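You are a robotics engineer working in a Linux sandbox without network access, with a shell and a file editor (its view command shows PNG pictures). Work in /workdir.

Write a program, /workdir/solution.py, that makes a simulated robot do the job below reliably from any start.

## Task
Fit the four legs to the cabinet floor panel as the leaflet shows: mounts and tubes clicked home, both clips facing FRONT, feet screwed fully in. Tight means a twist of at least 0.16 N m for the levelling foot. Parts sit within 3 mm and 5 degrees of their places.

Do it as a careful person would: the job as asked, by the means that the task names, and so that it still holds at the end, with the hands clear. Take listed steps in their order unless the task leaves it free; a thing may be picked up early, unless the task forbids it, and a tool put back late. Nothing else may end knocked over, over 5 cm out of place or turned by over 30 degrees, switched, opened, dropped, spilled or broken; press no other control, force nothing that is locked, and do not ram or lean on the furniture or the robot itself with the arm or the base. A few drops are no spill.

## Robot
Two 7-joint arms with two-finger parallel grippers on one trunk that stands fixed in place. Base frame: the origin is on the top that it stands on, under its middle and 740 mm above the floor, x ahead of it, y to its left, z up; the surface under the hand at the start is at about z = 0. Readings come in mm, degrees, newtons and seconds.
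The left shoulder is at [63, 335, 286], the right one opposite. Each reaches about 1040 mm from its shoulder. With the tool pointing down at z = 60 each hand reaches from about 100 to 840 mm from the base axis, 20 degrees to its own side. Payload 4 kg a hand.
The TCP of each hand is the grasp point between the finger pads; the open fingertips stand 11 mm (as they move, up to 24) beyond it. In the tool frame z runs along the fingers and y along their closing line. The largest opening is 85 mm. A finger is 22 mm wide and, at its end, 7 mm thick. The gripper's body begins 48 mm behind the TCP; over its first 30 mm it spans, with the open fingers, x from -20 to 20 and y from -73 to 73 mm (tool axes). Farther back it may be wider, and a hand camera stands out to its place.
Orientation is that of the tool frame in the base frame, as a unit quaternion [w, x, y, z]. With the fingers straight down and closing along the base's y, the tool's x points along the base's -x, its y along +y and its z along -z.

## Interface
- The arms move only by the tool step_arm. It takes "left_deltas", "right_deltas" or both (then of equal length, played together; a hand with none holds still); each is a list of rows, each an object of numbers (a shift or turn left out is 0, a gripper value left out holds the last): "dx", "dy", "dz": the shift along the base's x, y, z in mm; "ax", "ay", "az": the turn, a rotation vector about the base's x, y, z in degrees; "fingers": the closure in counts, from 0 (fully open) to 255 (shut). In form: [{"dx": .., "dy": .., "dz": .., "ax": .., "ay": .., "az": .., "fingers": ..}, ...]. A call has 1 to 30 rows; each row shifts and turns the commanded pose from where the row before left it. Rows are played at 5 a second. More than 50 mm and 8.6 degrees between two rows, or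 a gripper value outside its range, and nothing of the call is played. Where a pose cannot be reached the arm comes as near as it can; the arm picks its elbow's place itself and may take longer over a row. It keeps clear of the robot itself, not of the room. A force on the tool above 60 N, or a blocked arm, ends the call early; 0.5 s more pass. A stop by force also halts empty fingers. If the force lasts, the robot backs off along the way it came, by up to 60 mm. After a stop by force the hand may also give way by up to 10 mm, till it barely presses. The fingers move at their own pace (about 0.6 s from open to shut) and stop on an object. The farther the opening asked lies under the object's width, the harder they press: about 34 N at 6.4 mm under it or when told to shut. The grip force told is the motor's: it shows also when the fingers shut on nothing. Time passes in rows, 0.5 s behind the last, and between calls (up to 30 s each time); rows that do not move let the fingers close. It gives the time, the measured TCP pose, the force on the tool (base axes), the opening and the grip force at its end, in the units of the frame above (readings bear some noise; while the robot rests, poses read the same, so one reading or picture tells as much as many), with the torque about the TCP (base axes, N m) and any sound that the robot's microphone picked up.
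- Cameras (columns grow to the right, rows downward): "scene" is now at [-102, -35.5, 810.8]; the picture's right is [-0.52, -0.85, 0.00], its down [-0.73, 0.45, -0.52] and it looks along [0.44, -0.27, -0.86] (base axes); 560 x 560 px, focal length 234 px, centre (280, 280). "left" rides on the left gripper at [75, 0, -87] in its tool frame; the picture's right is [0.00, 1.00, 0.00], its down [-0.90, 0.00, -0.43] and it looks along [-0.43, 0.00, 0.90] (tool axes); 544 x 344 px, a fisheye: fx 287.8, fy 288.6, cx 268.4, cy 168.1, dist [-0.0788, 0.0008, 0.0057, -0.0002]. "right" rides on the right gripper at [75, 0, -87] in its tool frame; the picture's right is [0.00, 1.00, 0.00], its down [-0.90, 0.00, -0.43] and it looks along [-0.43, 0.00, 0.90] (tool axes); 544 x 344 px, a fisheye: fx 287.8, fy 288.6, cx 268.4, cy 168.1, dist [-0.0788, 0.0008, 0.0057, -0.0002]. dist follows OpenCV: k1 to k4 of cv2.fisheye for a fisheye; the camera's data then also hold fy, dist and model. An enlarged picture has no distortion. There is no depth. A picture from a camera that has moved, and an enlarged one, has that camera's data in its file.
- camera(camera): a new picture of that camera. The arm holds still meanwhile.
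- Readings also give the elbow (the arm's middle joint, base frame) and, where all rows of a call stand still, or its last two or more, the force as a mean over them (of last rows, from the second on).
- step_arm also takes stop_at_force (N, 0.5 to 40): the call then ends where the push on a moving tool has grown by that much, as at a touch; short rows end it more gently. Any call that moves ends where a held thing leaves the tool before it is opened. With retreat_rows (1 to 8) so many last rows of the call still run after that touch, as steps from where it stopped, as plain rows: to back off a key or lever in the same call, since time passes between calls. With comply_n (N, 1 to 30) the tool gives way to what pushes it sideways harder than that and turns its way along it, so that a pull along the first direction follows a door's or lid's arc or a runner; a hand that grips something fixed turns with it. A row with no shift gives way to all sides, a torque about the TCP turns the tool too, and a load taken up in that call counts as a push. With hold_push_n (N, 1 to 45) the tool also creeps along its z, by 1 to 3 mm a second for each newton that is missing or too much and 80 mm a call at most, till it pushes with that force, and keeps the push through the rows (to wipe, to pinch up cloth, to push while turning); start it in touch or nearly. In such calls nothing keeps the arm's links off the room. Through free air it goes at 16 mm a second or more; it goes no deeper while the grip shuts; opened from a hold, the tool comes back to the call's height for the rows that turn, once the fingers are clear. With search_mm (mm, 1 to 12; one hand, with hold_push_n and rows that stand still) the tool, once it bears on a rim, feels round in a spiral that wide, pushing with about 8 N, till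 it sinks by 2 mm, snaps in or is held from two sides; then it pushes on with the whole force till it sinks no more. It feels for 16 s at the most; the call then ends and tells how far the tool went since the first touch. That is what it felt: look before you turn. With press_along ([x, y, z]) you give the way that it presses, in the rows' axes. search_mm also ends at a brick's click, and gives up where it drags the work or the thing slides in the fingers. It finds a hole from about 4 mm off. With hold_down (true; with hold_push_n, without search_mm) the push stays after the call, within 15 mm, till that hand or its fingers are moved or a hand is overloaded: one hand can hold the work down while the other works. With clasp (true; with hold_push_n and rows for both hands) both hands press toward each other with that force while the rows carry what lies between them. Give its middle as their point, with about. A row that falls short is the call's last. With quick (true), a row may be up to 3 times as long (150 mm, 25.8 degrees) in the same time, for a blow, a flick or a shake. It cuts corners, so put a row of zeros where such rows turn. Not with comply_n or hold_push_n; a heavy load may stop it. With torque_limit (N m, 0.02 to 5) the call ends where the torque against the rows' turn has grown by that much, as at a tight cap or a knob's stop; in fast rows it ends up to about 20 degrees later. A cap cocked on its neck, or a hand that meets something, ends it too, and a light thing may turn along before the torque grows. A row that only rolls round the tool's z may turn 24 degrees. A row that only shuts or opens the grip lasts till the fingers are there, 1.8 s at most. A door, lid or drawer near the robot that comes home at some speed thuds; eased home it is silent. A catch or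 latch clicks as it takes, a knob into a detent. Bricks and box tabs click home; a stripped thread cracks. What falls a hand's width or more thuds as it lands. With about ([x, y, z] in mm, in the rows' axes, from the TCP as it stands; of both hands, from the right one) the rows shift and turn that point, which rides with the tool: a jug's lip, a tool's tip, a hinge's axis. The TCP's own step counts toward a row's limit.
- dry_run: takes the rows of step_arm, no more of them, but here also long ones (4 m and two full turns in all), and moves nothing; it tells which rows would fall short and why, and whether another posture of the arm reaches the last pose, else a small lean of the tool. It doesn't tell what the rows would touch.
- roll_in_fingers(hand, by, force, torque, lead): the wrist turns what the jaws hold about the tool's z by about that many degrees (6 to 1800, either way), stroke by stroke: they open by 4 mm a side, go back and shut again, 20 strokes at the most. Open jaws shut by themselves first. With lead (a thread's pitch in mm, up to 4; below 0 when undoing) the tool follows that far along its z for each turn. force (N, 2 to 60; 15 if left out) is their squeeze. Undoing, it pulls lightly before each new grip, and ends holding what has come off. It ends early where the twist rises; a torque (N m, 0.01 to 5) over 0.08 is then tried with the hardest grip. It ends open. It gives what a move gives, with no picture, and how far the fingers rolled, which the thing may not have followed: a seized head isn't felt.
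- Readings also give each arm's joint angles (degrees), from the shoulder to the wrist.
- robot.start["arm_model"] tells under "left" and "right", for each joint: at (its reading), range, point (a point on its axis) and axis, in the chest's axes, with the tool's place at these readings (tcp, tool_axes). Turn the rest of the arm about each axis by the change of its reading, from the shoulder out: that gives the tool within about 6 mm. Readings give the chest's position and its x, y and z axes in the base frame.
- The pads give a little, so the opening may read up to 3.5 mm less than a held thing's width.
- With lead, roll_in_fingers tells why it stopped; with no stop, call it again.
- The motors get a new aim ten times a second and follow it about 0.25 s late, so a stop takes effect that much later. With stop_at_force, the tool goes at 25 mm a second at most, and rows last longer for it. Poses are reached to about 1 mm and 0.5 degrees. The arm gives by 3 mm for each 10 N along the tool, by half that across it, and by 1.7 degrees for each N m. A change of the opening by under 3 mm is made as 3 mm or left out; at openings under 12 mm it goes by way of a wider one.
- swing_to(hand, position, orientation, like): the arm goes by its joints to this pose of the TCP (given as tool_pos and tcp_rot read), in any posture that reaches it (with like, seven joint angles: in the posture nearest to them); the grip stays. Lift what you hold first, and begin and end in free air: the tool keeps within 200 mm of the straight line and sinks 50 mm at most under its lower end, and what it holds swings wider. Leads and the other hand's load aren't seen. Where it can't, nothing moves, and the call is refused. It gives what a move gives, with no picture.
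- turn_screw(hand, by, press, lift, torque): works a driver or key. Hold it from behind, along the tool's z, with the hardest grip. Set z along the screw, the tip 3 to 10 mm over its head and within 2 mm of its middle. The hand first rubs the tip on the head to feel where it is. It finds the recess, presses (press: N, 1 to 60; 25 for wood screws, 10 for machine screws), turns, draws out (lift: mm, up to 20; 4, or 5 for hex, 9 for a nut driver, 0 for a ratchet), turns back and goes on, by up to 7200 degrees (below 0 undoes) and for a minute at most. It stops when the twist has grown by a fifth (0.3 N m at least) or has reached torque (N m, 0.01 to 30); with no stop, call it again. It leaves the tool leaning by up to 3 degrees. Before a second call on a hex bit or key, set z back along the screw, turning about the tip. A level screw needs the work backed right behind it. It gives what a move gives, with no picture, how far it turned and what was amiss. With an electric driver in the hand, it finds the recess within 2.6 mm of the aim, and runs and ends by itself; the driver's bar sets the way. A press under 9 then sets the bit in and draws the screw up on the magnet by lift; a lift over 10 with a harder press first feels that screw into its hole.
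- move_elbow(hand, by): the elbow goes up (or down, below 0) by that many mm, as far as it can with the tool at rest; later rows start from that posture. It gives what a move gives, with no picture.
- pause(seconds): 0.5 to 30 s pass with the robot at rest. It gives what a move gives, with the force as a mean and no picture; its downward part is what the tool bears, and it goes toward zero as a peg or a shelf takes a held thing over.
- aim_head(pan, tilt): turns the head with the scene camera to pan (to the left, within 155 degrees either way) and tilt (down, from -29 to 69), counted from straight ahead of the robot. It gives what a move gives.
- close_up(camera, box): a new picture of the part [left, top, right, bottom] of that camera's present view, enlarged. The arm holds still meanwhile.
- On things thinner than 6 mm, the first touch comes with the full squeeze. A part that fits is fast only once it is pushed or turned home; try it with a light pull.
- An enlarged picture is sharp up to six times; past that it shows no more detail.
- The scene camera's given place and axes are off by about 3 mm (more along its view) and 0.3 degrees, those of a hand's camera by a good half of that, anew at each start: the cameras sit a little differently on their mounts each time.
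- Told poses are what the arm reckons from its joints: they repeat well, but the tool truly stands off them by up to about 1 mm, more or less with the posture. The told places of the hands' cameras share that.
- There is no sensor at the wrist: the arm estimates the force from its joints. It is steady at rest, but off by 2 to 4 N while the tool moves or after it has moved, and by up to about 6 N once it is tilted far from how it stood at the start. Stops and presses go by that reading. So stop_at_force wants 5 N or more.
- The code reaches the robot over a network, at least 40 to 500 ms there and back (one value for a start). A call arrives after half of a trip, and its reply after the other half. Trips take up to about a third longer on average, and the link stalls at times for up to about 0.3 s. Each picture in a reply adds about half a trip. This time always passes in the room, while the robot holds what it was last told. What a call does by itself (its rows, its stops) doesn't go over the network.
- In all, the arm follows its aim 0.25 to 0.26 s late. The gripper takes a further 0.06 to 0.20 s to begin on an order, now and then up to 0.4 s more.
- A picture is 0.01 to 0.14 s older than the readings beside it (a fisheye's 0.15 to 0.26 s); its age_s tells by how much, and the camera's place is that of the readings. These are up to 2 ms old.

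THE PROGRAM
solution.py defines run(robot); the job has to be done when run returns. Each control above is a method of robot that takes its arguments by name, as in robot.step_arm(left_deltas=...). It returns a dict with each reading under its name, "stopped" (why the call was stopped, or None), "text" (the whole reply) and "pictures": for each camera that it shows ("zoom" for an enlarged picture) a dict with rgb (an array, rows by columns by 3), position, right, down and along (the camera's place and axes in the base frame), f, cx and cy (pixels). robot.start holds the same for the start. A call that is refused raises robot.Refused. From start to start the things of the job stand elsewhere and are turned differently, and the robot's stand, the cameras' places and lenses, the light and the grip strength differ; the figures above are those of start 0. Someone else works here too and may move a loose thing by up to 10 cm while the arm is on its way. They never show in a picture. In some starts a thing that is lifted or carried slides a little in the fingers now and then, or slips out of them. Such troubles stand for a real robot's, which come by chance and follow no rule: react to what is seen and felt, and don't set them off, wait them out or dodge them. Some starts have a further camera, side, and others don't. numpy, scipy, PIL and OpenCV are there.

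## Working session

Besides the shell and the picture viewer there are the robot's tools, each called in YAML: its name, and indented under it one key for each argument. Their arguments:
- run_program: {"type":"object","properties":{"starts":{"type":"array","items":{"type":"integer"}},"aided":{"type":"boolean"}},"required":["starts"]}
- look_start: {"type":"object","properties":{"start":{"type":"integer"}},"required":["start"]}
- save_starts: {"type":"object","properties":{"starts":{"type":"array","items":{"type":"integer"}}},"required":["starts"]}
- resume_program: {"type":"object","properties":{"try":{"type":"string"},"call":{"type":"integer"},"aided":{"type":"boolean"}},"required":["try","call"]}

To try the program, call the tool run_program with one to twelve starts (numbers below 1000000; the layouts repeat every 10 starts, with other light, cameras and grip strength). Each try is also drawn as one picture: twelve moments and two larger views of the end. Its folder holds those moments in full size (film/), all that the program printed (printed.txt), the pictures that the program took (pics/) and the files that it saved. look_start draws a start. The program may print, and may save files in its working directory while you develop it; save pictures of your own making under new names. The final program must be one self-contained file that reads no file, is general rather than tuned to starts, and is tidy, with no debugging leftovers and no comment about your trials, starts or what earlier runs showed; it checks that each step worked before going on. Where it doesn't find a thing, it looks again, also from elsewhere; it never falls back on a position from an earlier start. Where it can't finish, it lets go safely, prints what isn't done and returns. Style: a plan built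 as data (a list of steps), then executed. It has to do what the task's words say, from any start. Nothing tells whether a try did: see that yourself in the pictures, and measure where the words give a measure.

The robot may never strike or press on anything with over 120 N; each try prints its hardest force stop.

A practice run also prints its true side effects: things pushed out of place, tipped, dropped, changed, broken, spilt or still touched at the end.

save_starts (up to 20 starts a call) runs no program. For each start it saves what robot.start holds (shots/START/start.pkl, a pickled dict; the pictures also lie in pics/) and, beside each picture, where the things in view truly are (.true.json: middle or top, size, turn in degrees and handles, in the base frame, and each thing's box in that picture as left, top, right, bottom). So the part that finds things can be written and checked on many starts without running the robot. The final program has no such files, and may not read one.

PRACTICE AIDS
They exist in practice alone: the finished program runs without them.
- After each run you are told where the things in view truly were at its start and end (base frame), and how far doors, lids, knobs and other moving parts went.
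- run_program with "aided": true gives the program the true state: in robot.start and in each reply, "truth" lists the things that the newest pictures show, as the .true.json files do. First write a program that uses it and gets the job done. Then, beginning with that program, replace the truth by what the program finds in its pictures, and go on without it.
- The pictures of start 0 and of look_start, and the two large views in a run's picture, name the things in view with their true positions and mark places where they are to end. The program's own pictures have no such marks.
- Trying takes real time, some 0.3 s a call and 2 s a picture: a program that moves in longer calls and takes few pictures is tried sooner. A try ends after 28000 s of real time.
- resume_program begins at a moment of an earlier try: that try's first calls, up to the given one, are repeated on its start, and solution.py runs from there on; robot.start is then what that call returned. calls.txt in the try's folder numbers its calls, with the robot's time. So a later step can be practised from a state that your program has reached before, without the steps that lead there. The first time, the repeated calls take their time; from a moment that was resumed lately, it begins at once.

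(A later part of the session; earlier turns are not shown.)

```bash
cd /workdir/dev; cat src/d_arm.py src/e_world.py
```

```text
# ---------------------------------------------------------------- moving

DOWN = [0, 0, -1]


class Trouble(Exception):
    """A step did not work out; it may be tried anew."""


def block(pose, half_x, half_y, top, rounding=0.0, bottom=0.0):
    """An upright obstacle: a box, or with rounding alone a cylinder."""
    return [pose[0, 3], pose[1, 3], np.radians(yaw_of(pose)), half_x, half_y, rounding, top, bottom]


def hand_balls(width):
    """Balls (x, y, z, radius) in the tool's frame that fill the hand."""
    balls = [(75, 0, -94, 23), (0, 0, -110, 42), (0, 0, -155, 44), (0, 0, -205, 48), (0, 0, -255, 48),
             (0, 0, -305, 50)]
    for side in (-1, 1):
        y = width / 2
        balls += [(x, side * (y + 3.5), tip_reach(width) - 4, 4) for x in (-7, 7)]
        balls += [(0, side * (y + 6), -2, 10), (0, side * (y + 14), -24, 15), (0, side * (y / 2 + 34), -56, 18),
                  (0, side * 22, -72, 22), (52, side * 22, -172, 27)]
    return np.array(balls, float)


def clearance(poses, balls, obstacles):
    """Least gap between the balls and the obstacles or the table, for each tool pose."""
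    centres = apply(poses, balls[:, :3])[..., None, :]
    x, y, yaw, half_x, half_y, rounding, top, bottom = np.array(obstacles).T
    dx, dy = centres[..., 0] - x, centres[..., 1] - y
    along = np.maximum(abs(dx * np.cos(yaw) + dy * np.sin(yaw)) - half_x, 0)
    across = np.maximum(abs(dy * np.cos(yaw) - dx * np.sin(yaw)) - half_y, 0)
    gaps = np.hypot(np.maximum(np.hypot(along, across) - rounding, 0), centres[..., 2] - np.clip(centres[..., 2], bottom, top))
    return np.min(np.minimum(gaps.min(-1), centres[..., 0, 2]) - balls[:, 3], -1)


def straight(start, end, pieces=8):
    step = difference(start, end)
    poses = [nudge(np.r_[0, 0, 0, share * step[3:]]) @ start for share in np.linspace(0, 1, pieces + 1)]
    poses = np.array(poses)
    poses[:, :3, 3] = np.linspace(start[:3, 3], end[:3, 3], pieces + 1)
    return poses


class Link:
    """The robot, its newest readings, and how many more latches it has heard snap shut than pop open."""

    def __init__(self, robot):
        self.robot, self.readings, self.latches = robot, dict(robot.start), 0

    def call(self, control, **arguments):
        try:
            reply = getattr(self.robot, control)(**arguments)
        except self.robot.Refused as refusal:
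            raise Trouble(f"{control} was refused: {refusal}")
        self.readings.update(reply)
        for line in reply["text"].splitlines():
            if line.startswith("heard"):
                self.latches += line.count("snap") - line.count("pop")
        return reply

    def close_up(self, camera, lens, pose, points, least):
        """An enlarged picture that holds the points, as far as the camera sees them."""
        size = np.array(lens["rgb"].shape[1::-1])
        pixels = np.clip(project(lens, pose, points), 0, size)
        side = int(np.clip(np.ptp(pixels, axis=0).max() * 1.1, least, size.min()))
        left, top = np.clip((pixels.min(0) + pixels.max(0) - side) / 2, 0, size - side).astype(int).tolist()
        return self.call("close_up", camera=camera, box=[left, top, left + side, top + side])["pictures"]["zoom"]


class Arm:
    def __init__(self, link, name):
        self.link, self.name = link, name
        model = link.readings["arm_model"][name]
        joints = np.array(model["point"] + [model["tcp"]])
        self.shoulder = np.r_[joints[0, :2], joints[1, 2]] + link.readings["chest position"]
        self.upper, self.fore, self.hand = np.linalg.norm(np.diff(joints[1::2], axis=0), axis=1)
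        self.neighbour = block(frame(self.shoulder * [1, -1, 1]), 0, 0, 800, 85)  # the other, parked arm
        self.lens = link.readings["pictures"][name]
        self.mounting = inverse(self.pose) @ camera_pose(self.lens)
        self.calibrated, self.parked = False, False
        self.load = None  # shape and pose, in the tool's frame, of what the fingers hold

    def reading(self, what):
        return self.link.readings[f"{self.name}_{what}"]

    @property
    def pose(self):
        w, x, y, z = self.reading("tcp_rot")
        pose = frame(self.reading("tool_pos"))
        pose[:3, :3] = Rotation.from_quat([x, y, z, w]).as_matrix()
        return pose

    @property
    def width(self):
        return float(np.clip(self.reading("width"), 0, 85))

    def polar(self, poses):
        """The wrist's bearing and distance from the shoulder, the TCP's height and the hand's turns."""
        wrist = poses[..., :3, 3] - self.hand * poses[..., :3, 2] - self.shoulder
        bearing = np.degrees(np.arctan2(wrist[..., 1], wrist[..., 0]))
        yaw, tilt, roll = np.moveaxis(angles(poses @ FINGERS_DOWN), -1, 0)
        return np.stack([bearing, np.hypot(wrist[..., 0], wrist[..., 1]), poses[..., 2, 3],
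                         wrap(yaw - bearing), tilt, roll], -1)

    def from_polar(self, values):
        bearing, radius, height, twist, tilt, roll = np.moveaxis(np.asarray(values, float), -1, 0)
        poses = tool((0, 0, 0), bearing + twist, tilt, roll)
        out = np.stack([np.cos(np.radians(bearing)), np.sin(np.radians(bearing))], -1)
        poses[..., :2, 3] = self.shoulder[:2] + radius[..., None] * out + self.hand * poses[..., :2, 2]
        poses[..., 2, 3] = height
        return poses

    def strain(self, poses):
        """How near the arm is to its limits at each pose: 0 at ease, 1 at the bound."""
        wrist = poses[..., :3, 3] - self.hand * poses[..., :3, 2] - self.shoulder
        upper = unit(self.elbow(wrist))
        forearm = unit(wrist - self.upper * upper)
        span = np.linalg.norm(wrist, axis=-1)
        bend = np.degrees(np.arccos(np.clip((span ** 2 - self.upper ** 2 - self.fore ** 2)
                                            / (2 * self.upper * self.fore), -1, 1)))
        hinge, level = np.cross(forearm, poses[..., :3, 2]), unit(np.cross(UP, wrist))
        forward = np.sum(hinge * level, -1)
        hinge = unit(hinge * np.sign(forward)[..., None] + 0.3 * level)
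        flex, turn = between(forearm, poses[..., :3, 2]), between(hinge, -poses[..., :3, 1])
        bearing, radius, _, twist, _, roll = np.moveaxis(self.polar(poses), -1, 0)
        return np.max([np.clip(0.5 - 1.5 * forward, 0, 0.9), (bend - 125) / 17, (50 - bend) / 30, (flex - 90) / 20,
                       (turn - 100) / 55, (abs(twist) - 90) / 55, (abs(bearing) - 120) / 35, (220 - radius) / 60,
                       (lean_of(poses @ FINGERS_DOWN) - 45) / 30, (abs(roll) - 8) / 17], 0)

    def elbow(self, wrist):
        """The elbow's highest place, from the shoulder, for a wrist given from the shoulder."""
        span, way = np.linalg.norm(wrist, axis=-1, keepdims=True), unit(wrist)
        along = (span ** 2 + self.upper ** 2 - self.fore ** 2) / (2 * span)
        return along * way + np.sqrt(np.maximum(self.upper ** 2 - along ** 2, 0)) * unit(UP - way * way[..., 2:])

    def balls(self, width=None):
        balls = hand_balls(self.width if width is None else width)
        if self.load:
            corners = apply(self.load[1], self.load[0].corners[::3])
            balls = np.vstack([balls, np.c_[corners, np.zeros(len(corners))]])
        return balls

    def play(self, steps, fingers=None, **options):
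        """Plays rows of shifts and turns; returns why they were stopped, if they were."""
        rows = [dict(zip(("dx", "dy", "dz", "ax", "ay", "az"), map(float, step))) for step in steps]
        if fingers is not None:
            rows[0]["fingers"] = int(np.clip((85 - fingers) * 2.97, 0, 255)) if fingers else 255
        self.parked = False
        for first in range(0, len(rows), 30):
            reply = self.link.call("step_arm", **{f"{self.name}_deltas": rows[first:first + 30]}, **options)
            if reply["stopped"] or "out of reach" in reply["text"]:
                return reply["stopped"] or "out of reach"
        return None

    def follow(self, path, mm=40.0, degrees=8.0, rest=1, **options):
        """Runs along a path of poses with an easy start and end."""
        steps = difference(path[:-1], path[1:])
        times = np.maximum(np.linalg.norm(steps[:, :3], axis=1) / mm, np.linalg.norm(steps[:, 3:], axis=1) / degrees)
        times = np.r_[0, np.cumsum(times + 1e-9)]
        pace = np.ones(int(np.ceil(times[-1] + (mm > 10))))
        pace[[0, -1]] = 0.5 if mm > 10 else 1.0
        marks = np.cumsum(pace) / pace.sum() * times[-1]
        poses = [path[0]]
        for mark in np.interp(marks, times, np.arange(len(path))):
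            index = min(int(mark), len(steps) - 1)
            pose = nudge(np.r_[0, 0, 0, (mark - index) * steps[index, 3:]]) @ path[index]
            pose[:3, 3] = path[index, :3, 3] + (mark - index) * steps[index, :3]
            poses.append(pose)
        poses = np.array(poses)
        return self.play(np.vstack([difference(poses[:-1], poses[1:]), np.zeros((rest, 6))]), **options)

    def move(self, goal, **options):
        return self.follow(straight(self.pose, goal, 1), **options)

    def off(self, goal):
        """How far the tool is from a pose, in mm or degrees; its height counts half."""
        step = difference(self.pose, goal)
        return max(np.linalg.norm(step[:3] * [1, 1, 0.5]), np.linalg.norm(step[3:]))

    def settle(self, goal, within=0.6):
        """Corrects the pose by a part of what is missing, as the joints stick and then jump."""
        for _ in range(3):
            if self.off(goal) > within:
                step = 0.7 * difference(self.pose, goal)
                count = int(max(np.linalg.norm(step[:3]) / 10, np.linalg.norm(step[3:]) / 4)) + 1
                self.play([step / count] * count)

    def grip(self, opening):
        """Opens the fingers to a width, or shuts them (0)."""
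        self.play([np.zeros(6)], fingers=opening)

    def push(self, force, rows=5, **options):
        """Bears down with a force for a while."""
        self.play(np.zeros((rows, 6)), hold_push_n=force, press_along=DOWN, **options)

    def press(self, force, latches):
        """Pushes down, harder and harder, till so many latches are shut."""
        for share in (0.4, 0.7, 0.85, 1.0):
            if self.link.latches < latches:
                self.push(share * force)
        self.push(8, 3)

    def twist(self):
        """The torque on the tool about the vertical, as a mean."""
        return self.link.call("pause", seconds=1.0)[f"{self.name}_torque"][2]

    def route(self, goal, obstacles, width=None):
        """A path that rises as far as needed, swings about the shoulder and sinks to the goal."""
        start, balls = self.pose, self.balls(width)
        ends = self.polar(np.array([start, goal]))
        share = np.linspace(0, 1, 25)
        allowed = max(1.05, self.strain(np.array([start, goal])).max() + 0.05)
        floors = np.arange(ends[:, 2].min(), 420, 15)
        for floor, bulge in sorted(((f, b) for f in floors for b in (0, 50, -70, -140, -210)),
                                   key=lambda way: way[0] + abs(way[1]) / 2):
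            values = ends[0] + np.outer(share, ends[1] - ends[0])
            values[:, 1] += bulge * np.sin(np.pi * share)
            values[:, 2] = np.maximum(values[:, 2], floor)
            swing = self.from_polar(values)
            if self.strain(swing).max() <= allowed and clearance(swing, balls, obstacles).min() >= 12 and (
                    clearance(swing, balls, [self.neighbour]).min() >= 0):
                return np.concatenate([[start], swing, [goal]])
        raise Trouble(f"no free way for the {self.name} hand")

    def lift_elbow(self):
        wrist = self.pose[:3, 3] - self.hand * self.pose[:3, 2] - self.shoulder
        sag = self.shoulder[2] + self.elbow(wrist)[2] - self.reading("elbow")[2]
        if sag > 15 and self.wound > 30:
            self.link.call("move_elbow", hand=self.name, by=float(sag))

    @property
    def wound(self):
        """How far the upper arm has turned away from its plain posture."""
        joints = self.reading("joint angles")
        return max(abs(joints[2]), -3 * joints[1])

    def unwind(self):
        """Turns the shoulder and the upper arm back to their plain posture; the tool stays."""
        bearing = self.polar(self.pose)[0] * self.link.readings["arm_model"][self.name]["axis"][0][2]
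        joints = self.reading("joint angles")
        self.link.call("swing_to", hand=self.name, position=list(self.reading("tool_pos")),
                       orientation=list(self.reading("tcp_rot")),
                       like=[float(bearing), 5.0, 0.0, joints[3], 0.0, abs(joints[5]), 0.0])

    def blockers(self, pose, load=True):
        found = [(finger_shape(self.width), pose)]
        return found + ([(self.load[0], pose @ self.load[1])] if self.load and load else [])

    def look(self, points=None, load=True):
        """A view from the hand's camera: the whole, or a close-up of the points."""
        if points is None:
            picture = self.link.call("camera", camera=self.name)["pictures"][self.name]
        else:
            picture = self.link.close_up(self.name, self.lens, self.pose @ self.mounting, points, 90)
        return View(picture, self.pose @ self.mounting, self.blockers(self.pose, load))



# ---------------------------------------------------------------- what is where

LEVEL = [3, 3, 0.01, 0.01, 0.01, 8]  # spread of a fit that may only shift and turn on the table
CELLS = np.array([(x, y, 0) for x in np.arange(-130, 800, CELL) for y in np.arange(-1000, 1000, CELL)], float)


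class Part:
    """`strayed`: it fell, was moved or was set aside, and may be in the way."""

    def __init__(self, kind, pose, strayed=False):
        self.kind, self.pose, self.strayed, self.tries = kind, pose, strayed, 0

    @property
    def middle(self):
        return apply(self.pose, self.kind.shape.middle)

    def obstacle(self, margin=0.0):
        corners = apply(self.pose, self.kind.shape.corners)
        if lean_of(self.pose) < 10:
            half_x, half_y, rounding, bottom = self.kind.footprint
            return block(self.pose, half_x, half_y, corners[:, 2].max(), rounding + margin, self.pose[2, 3] + bottom)
        radius = np.linalg.norm((corners - self.middle)[:, :2], axis=1).max()
        return block(frame(self.middle), 0, 0, corners[:, 2].max(), radius + margin)


class Site:
    """The place of one leg, the parts that sit there and how far its foot has been turned."""

    def __init__(self, pose, front):
        self.pose, self.kinds, self.turned, self.tight = pose, [], 0.0, False
        self.needs = (MOUNT, TUBE, CLIP, FOOT) if front else (MOUNT, TUBE, FOOT)

    def home(self, kind):
        sunk = np.clip(self.turned / THREAD_TURN, 0, 1) * THREAD_LENGTH if kind is FOOT else 0.0
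        return self.pose @ frame((kind.seat - sunk) * UP, kind.yaw)

    def parts(self):
        return [Part(kind, self.home(kind)) for kind in self.kinds]

    def target(self):
        """The shape that the next part goes into or over, and its pose."""
        for kind in (TUBE, MOUNT):
            if kind in self.kinds:
                return kind.standing, self.home(kind)
        return HOLE_PAIR, self.pose


class World:
    """The panel, the leaflet and the parts, as far as they have been seen."""

    def __init__(self, shoulders):
        self.panel, self.leaflet, self.sites, self.loose, self.holders = None, None, {}, [], []
        self.robot = [block(frame(shoulder), 0, 0, 340, 50) for shoulder in shoulders]
        self.robot += [block(frame(), 0, 0, 900, 40), block(frame(), 80, 50, 45)]

    def set_panel(self, pose):
        self.panel = pose
        self.sites = {name: Site(pose @ frame((x, y, 0)), x < 0) for name, (x, y) in SITES.items()}

    def parts(self, but=None):
        """All known parts but one loose part or those of one site."""
        seated = [part for site in self.sites.values() if site is not but for part in site.parts()]
        return seated + [part for part in self.loose if part is not but]

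    def lying(self, kind):
        return [part for part in self.loose if part.kind is kind]

    @property
    def latches(self):
        """How many of the seated parts should be latched."""
        return sum(kind.push > 0 for site in self.sites.values() for kind in site.kinds)

    def missing(self, kind):
        return kind.count - sum(part.kind is kind for part in self.parts())

    def obstacles(self, but=None):
        found = self.robot + self.holders + [part.obstacle() for part in self.parts(but)]
        middle = self.panel @ frame((-5, 0, 0))
        found += [block(middle, 135, 150, PANEL_TOP), block(middle, 154, 118, 12), block(middle, 98, 168, 12)]
        if self.leaflet is None:
            return found + [block(self.panel @ frame((285, 0, 0)), 105, 260, 270)]
        return found + [block(self.leaflet @ frame((96 + k * 14, 0, 0)), 100 - k * 14, 214, 53 * (k + 1) + 3)
                        for k in range(5)]

    def hazards(self):
        """What a travelling hand passes over: obstacles, parts that may have been moved, and clutter."""
        if self.panel is None:
            return self.robot + [block(frame(), 2000, 2000, 270)]
        unseen = 105 if self.missing(TUBE) > 0 else 45
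        return self.obstacles() + [part.obstacle(100) for part in self.loose] + [block(frame(), 2000, 2000, unseen)]

    def finds(self, view, kind, rests, cells=CELLS):
        """Poses at which a view seems to show parts of a kind that aren't known, best first."""
        if self.leaflet is not None:
            view.blockers.append((LEAFLET, self.leaflet))
        for _, pose in scan(view, kind.far_shape, rests, cells, kind.floors[0]):
            if not self.explained(Part(kind, pose), view.eye):
                yield pose

    def explained(self, find, eye):
        """Whether a find stands where a known part does, or is only a known part's picture."""
        crown = find.middle + 0.9 * (find.kind.top - find.kind.shape.middle[2]) * find.pose[2, 2] * UP
        for part in self.parts():
            back = inverse(part.pose)
            if np.linalg.norm((find.middle - part.middle)[:2]) < 32 or (
                    find.kind is not CLIP and part.kind.shape.hides(apply(back, eye), apply(back, [crown]), True)[0]):
                return True
        return False

    def take_in(self, view):
        """Adds the parts that a view shows as they are laid out."""
        for kind in KINDS:
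            for pose in self.finds(view, kind, kind.rests()) if self.missing(kind) > 0 else ():
                pose, score, _ = fit([view], kind.far_shape, pose, LEVEL)
                if score > kind.floors[1]:
                    self.loose.append(Part(kind, pose))

    def infer_holders(self):
        """Mounts sit in a board; tubes stand in a row along a block, their spigots square to it."""
        self.holders = [block(part.pose, 57, 36, 19) for part in self.lying(MOUNT)]
        tubes = self.lying(TUBE)
        gaps = np.array([(a.pose[:2, 3] - b.pose[:2, 3]) @ [1, 1j] for a in tubes for b in tubes if a is not b])
        gaps = gaps[abs(wrap(abs(gaps), 80)) < 8]
        for part in tubes if len(gaps) else ():
            part.pose = frame(part.pose[:3, 3], np.angle(np.sum(gaps ** 2), deg=True) / 2)
            away = np.sign(part.pose[:3, 1] @ (part.pose - self.panel)[:3, 3])
            self.holders.append(block(part.pose @ frame((0, 39 * away, 0)), 40, 64, 30))
```

```bash
cd /workdir/dev; sed -n 1,290p src/f_job.py
```

```text
# ---------------------------------------------------------------- the job

TILTS = np.array([0, 7, -7, 14, -14, 22, -22, 30, -30, 38, -38, 45, -45, 52, -52])
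SPOTS = [(0, 0), (-80, 0), (0, 95), (0, -95)]  # free places on the panel
ABOVE = 60.0  # the hand looks at a part from this far over its grasp
BARRED = 100.0  # the cost of a pose that must not be used
STROKE = 50.0  # a foot is turned by so much at a time
TIGHT = 0.3  # N m; well over what the foot needs and well under what unlatches its mount


def cost(arm, poses, opening, obstacles, least=0.0):
    """How awkward each tool pose is for an arm."""
    lifted = poses.copy()
    lifted[..., 2, 3] = np.maximum(poses[..., 2, 3], 205)
    strain = np.maximum(arm.strain(poses), 0.9 * arm.strain(lifted))
    gap = np.full(strain.shape, -5.0)
    gap[strain <= 1] = clearance(poses[strain <= 1], hand_balls(opening), obstacles + [arm.neighbour]) - least
    return 6 * strain ** 2 + 4 * np.exp(-np.maximum(gap, -5) / 6) + BARRED * (gap < 0)


class Job:
    def __init__(self, robot):
        self.link = Link(robot)
        self.arms = [Arm(self.link, name) for name in ("right", "left")]
        self.world = World([arm.shoulder for arm in self.arms])
        self.arm, self.held, self.hold = self.arms[0], None, None  # the working arm, its part and its grip

    # ------------------------------------------------------------ travelling

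    def travel(self, goal, opening=None):
        """Takes the working hand over everything to a pose; more gently with a part in it."""
        arm = self.arm
        if opening is not None and abs(arm.width - opening) > 3:
            arm.grip(opening)
        stop = arm.follow(arm.route(goal, self.world.hazards()), mm=22 if self.held else 40)
        self.check_hold()
        if stop:
            raise Trouble(f"the {arm.name} arm was stopped on its way: {stop}")
        arm.lift_elbow()
        arm.settle(goal, 1.5)
        if arm.off(goal) > 4:
            raise Trouble(f"the {arm.name} hand fell short of its goal")

    def park(self):
        arm = self.arm
        if not arm.parked:
            self.travel(arm.from_polar([45 if arm.name == "left" else -90, 300, 330, 0, 0, 0]))
            if arm.wound > 25:
                arm.unwind()
            arm.parked = True

    def use(self, arm):
        """Makes an arm the working one, with the other out of its way."""
        if arm is not self.arm:
            self.park()
            self.arm = arm
        if arm.wound > 70:
            self.park()

    def clear_away(self):
        for arm in self.arms[::-1] if self.arm is self.arms[1] else self.arms:
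            self.use(arm)
        self.park()

    def fit_arms(self):
        return [arm for arm in self.arms if arm.calibrated]

    def cheapest(self, failure, price):
        """Takes the arm with the least of the costs that `price` gives for it; gives it and that cost's index."""
        arms = self.fit_arms()
        costs = np.array([price(arm) + 2 * (arm is not self.arm) for arm in arms])
        if costs.min() >= BARRED:
            raise Trouble(failure)
        which, index = divmod(costs.argmin(), costs.shape[1])
        self.use(arms[which])
        return self.arm, index

    # ------------------------------------------------------------ finding

    def views(self):
        """Views of the whole bench, one after the other: from the head, then from each hand."""
        self.clear_away()
        lens = self.link.call("camera", camera="scene")["pictures"]["scene"]
        head = self.overview = View(lens)
        gaze = head.eye - head.pose[:3, 2] * head.eye[2] / head.pose[2, 2]
        for across in (0, 380, -380):
            self.park()
            patch = gaze + [(x, y + across, 20) for x in (-300, 300) for y in (-220, 220)]
            yield View(self.link.close_up("scene", lens, head.pose, patch, 90))
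        for arm, bearings in zip(self.arms, ((-105, -55, 0, 55), (0, -55))):
            for bearing in bearings:
                for tilt in (0, -25):
                    self.use(arm)
                    self.travel(arm.from_polar([bearing, 350, 310, 0, tilt, 0]), 85)
                    yield arm.look()

    def survey(self):
        """Finds the panel, the leaflet and the loose parts."""
        world, waiting = self.world, []
        for view in self.views():
            waiting.append(view)
            if world.panel is None:
                panel = find_panel(view)
                if panel is None:
                    continue
                world.set_panel(panel)
                leaflet, score = find_leaflet(self.overview, panel)
                world.leaflet = leaflet if score > 0.4 else None
            while waiting:
                world.take_in(waiting.pop())
            if all(world.missing(kind) <= 0 for kind in KINDS):
                break
        if world.panel is None:
            raise Trouble("the panel was not found")
        world.infer_holders()

    def lookouts(self, place, distance):
        """Takes a hand to two poses in turn from which its camera sees a place from different sides."""
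        options = []
        for arm in self.fit_arms():
            poses = tool((0, 0, 0), *np.meshgrid(np.arange(0, 360, 15), (-15, 0, 15, 30))).reshape(-1, 4, 4)
            camera = poses @ arm.mounting
            poses[:, :3, 3] = place - camera[:, :3, 3] - distance * camera[:, :3, 2]
            costs = cost(arm, poses, 85, self.world.hazards(), 15) + lean_of(camera @ FINGERS_DOWN) / 15
            pairs = costs[:, None] + costs + np.maximum(35 - between(camera[:, None, :3, 2], camera[:, :3, 2]), 0)
            options.append((pairs.min() + 6 * (arm is not self.arm), arm, poses[list(divmod(pairs.argmin(), len(poses)))]))
        worst, arm, poses = min(options, key=lambda option: option[0])
        for pose in poses if worst < BARRED else ():
            self.use(arm)
            self.travel(pose, 85)
            yield arm

    def inspect(self, kind, place):
        """Looks closely from two sides for a part that lies in any way; tells whether it is there."""
        box = place + [(x, y, 0) for x in (-62, 62) for y in (-62, 62)]
        views = [arm.look(box) for arm in self.lookouts(place, 270)]
        for view in views:
            view.blockers += [(part.kind.shape, part.pose) for part in self.world.parts()]
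        pose, score = locate(views, kind, place) if views else (None, 0.0)
        if score < 0.5 or self.world.explained(Part(kind, pose), pose[:3, 3] + 500 * UP):
            return False
        self.world.loose.append(Part(kind, pose, strayed=True))
        return True

    def look_round(self, kind, near=None):
        """Looks for a part anew: round a place first, then all over the bench."""
        sights, tried = [(self.views(), CELLS)], []
        if near is not None:
            close = CELLS[np.linalg.norm((CELLS - near)[:, :2], axis=1) < 230]
            sights.insert(0, ((arm.look() for arm in self.lookouts(near * [1, 1, 0], 370)), close))
        for views, cells in sights:
            for view in views:
                for pose in list(self.world.finds(view, kind, kind.tumbles(), cells))[:4]:
                    place = Part(kind, pose).middle
                    if all(np.linalg.norm(place - other) > 25 for other in tried):
                        tried.append(place)
                        if self.inspect(kind, place):
                            return

    def sight(self, shape, guess, spread, slack, least, pivot=0.0, blockers=()):
        """The pose of a thing that stands within `slack` of a guess, from a close-up; else None."""
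        points = apply(guess, shape.table[::4, :3])
        view = self.arm.look(np.vstack([points + (x, y, 0) for x in (-slack, slack) for y in (-slack, slack)]))
        view.blockers += blockers
        turns = np.array((0, -8, 8, -16, 16) if spread[5] > 5 else (0,))
        poses = frame(guess[:3, 3], turns) @ shifted(guess, -guess[:3, 3])
        starts = search(view, shape, poses, grid(slack, 2.0), 2)
        pose, score, count = refit([view], shape, starts + [guess], spread, frame(apply(starts[0], pivot * UP)))
        return pose if score > least and count > shape.least / 2 else None

    def calibrate(self, name):
        """Finds how a hand's camera sits, by looking at holes or at a mount from several sides."""
        arm, world, options = next(arm for arm in self.arms if arm.name == name), self.world, []
        targets = [(HOLE_PAIR, site.pose, 0) for site in world.sites.values()]
        for shape, pose, top in targets + [(MOUNT.shape, part.pose, MOUNT.top) for part in world.lying(MOUNT)]:
            yaws = arm.polar(tool(pose[:3, 3], 0))[0] + np.arange(-115, 116, 10)
            poses = tool(apply(pose, np.outer(top + np.array([120, 70]), UP))[:, None], yaws)
            free = np.flatnonzero(cost(arm, poses, 85, world.obstacles(), 10).max(0) < BARRED)
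            if len(free) > 8:
                chosen = poses[[0, 1, 0, 1], free[np.linspace(len(free) - 1, 0, 4).astype(int)]]
                options.append((arm.strain(chosen).max() - len(free) / 6 + (top > 0), chosen, shape, pose))
        for _, poses, shape, pose in sorted(options, key=lambda option: option[0]):
            views, points = [], apply(pose, shape.table[::4, :3])
            self.use(arm)
            for goal in poses:
                self.travel(goal, 85)
                views.append(arm.look(np.vstack([points + (x, y, 0) for x in (-10, 10) for y in (-10, 10)])))
            correction = calibrate(views, shape, search(views[0], shape, [pose], grid(12, 2.0))[0])
            if correction is not None:
                arm.mounting, arm.calibrated = arm.mounting @ correction, True
                return
        if arm is self.arms[0]:
            raise Trouble(f"the {name} camera could not be calibrated")

    # ------------------------------------------------------------ choosing grasps

    def place_costs(self, arm, kind, site, grasps):
        """For each of the part's like turns and each grasp: the tool's last pose and its cost."""
        poses = (site.home(kind) @ frame(yaw=np.array(kind.turns)))[:, None] @ grasps
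        return poses, cost(arm, poses, kind.grip.opening, self.world.obstacles(site))

    def best_grasps(self, kind, poses, site, but=None):
        """For a part at each pose: the cost, the arm and the grasp that bring it to a site best."""
        jaws, tilts, grasps = kind.grip.choices(TILTS)
        options = []
        for arm in self.fit_arms():
            placing = self.place_costs(arm, kind, site, grasps)[1].min(0) + abs(tilts) / 8 + kind.blindness(jaws, tilts)
            rows = [placing + cost(arm, pose @ grasps, kind.grip.opening, self.world.obstacles(but)) for pose in poses]
            options.append([(row.min() + 2 * (arm is not self.arm), arm, grasps[row.argmin()]) for row in rows])
        return [min(ways, key=lambda way: way[0]) for ways in zip(*options)]

    def choose(self, parts, site):
        """The part for a site, such that the other parts suit the other sites too; its best grasp."""
        kind = parts[0].kind
        sites = [site] + [other for other in self.world.sites.values()
                          if other is not site and kind in other.needs and kind not in other.kinds]
        options = [[self.best_grasps(kind, [part.pose], place, part)[0] for part in parts] for place in sites]
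        costs = np.minimum([[option[0] for option in row] for row in options], BARRED)
        costs[0] += [(2 + 60 * part.strayed) * part.tries - 150 * part.strayed - 1000 for part in parts]
        index = linear_sum_assignment(costs)[1][0]
        return parts[index], options[0][index]

    def resting_places(self, kind, site, but=None):
        """Free poses on the panel for a part, and how hard it is to get it from each to a site."""
        poses = np.array([self.world.panel @ frame((*spot, 0), yaw) @ shifted(rest, -apply(rest, kind.shape.middle) * [1, 1, 0])
                          for spot in SPOTS for rest, yaws in kind.tumbles() for yaw in yaws[::2]])
        corners = np.c_[kind.shape.corners[::2], np.zeros(len(kind.shape.corners[::2]))]
        others = [part.obstacle() for part in self.world.parts(but)] + self.world.robot
        poses = poses[clearance(poses, corners, others) > 6]
        costs = np.array([option[0] for option in self.best_grasps(kind, poses, site, but)])
        toppling = 3.0 * (apply(poses, kind.shape.middle)[:, 2] > PANEL_TOP + 33)
        return poses, np.minimum(costs + toppling, 50 + lean_of(poses) / 6)

    # ------------------------------------------------------------ picking and setting down

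    def pick(self, kind, site):
        """Takes a part in the grip that fits it; a part that lies ill for that is turned over."""
        if not self.world.lying(kind):
            self.look_round(kind)
        if not self.world.lying(kind):
            raise Trouble(f"no {kind.name} was found")
        part, (awkward, arm, grasp) = self.choose(self.world.lying(kind), site)
        part.tries += 1
        if awkward >= BARRED:
            self.turn_over(part, site)
            raise Trouble(f"the {kind.name} had to be laid down another way")
        self.take(part, arm, kind.grip, grasp)
        self.sight_load(first=True)

    def turn_over(self, part, site):
        places, prospects = self.resting_places(part.kind, site, part)
        obstacles, options = self.world.obstacles(part), []
        for arm in self.fit_arms():
            for grip in part.kind.grips:
                grasps = grip.choices(np.arange(-180, 180, 7.5))[2]
                taking = cost(arm, part.pose @ grasps, grip.opening, obstacles)
                for index in np.flatnonzero(taking < BARRED):
                    total = taking[index] + prospects + cost(arm, places @ grasps[index], grip.opening, obstacles, -2)
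                    options.append((total.min(), arm, grip, grasps[index], places[total.argmin()]))
        awkward, arm, grip, grasp, place = min(options, key=lambda option: option[0], default=(BARRED,) * 5)
        if awkward >= BARRED:
            raise Trouble(f"the {part.kind.name} cannot be reached")
        self.take(part, arm, grip, grasp)
        self.lay_down(place)

    def take(self, part, arm, grip, grasp):
        """Looks at a part once more, grips it and lifts it."""
        kind, upright = part.kind, lean_of(part.pose) < 10
        self.use(arm)
        self.travel(raised(part.pose @ grasp, ABOVE), grip.opening)
        spread = [2, 2, 5 if kind is FOOT and upright else 1, 0.01, 0.01, 0.01 if upright and len(kind.turns) > 2 else 6]
        pose = self.sight(kind.standing if upright else kind.shape, part.pose, spread, 14, 0.45)
        if pose is None:
            self.world.loose.remove(part)
            self.look_round(kind, part.middle)
            raise Trouble(f"the {kind.name} was not where it had been seen")
        part.pose = pose
        goal = pose @ grasp
        arm.move(raised(goal, ABOVE - 10), rest=0)
        stop = arm.move(goal, mm=5, stop_at_force=12)
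        if not stop:
            arm.settle(goal, 0.8)
            arm.grip(0)
        self.world.loose.remove(part)
        self.held, self.hold, arm.load = part, grip, (kind.shape, inverse(arm.pose) @ pose)
        if stop or abs(arm.width - grip.width + 0.7) > 3:
            self.let_go(ABOVE)
            self.find_again(kind, part.middle, part.tries)
            raise Trouble(f"the fingers missed the {kind.name}")
```

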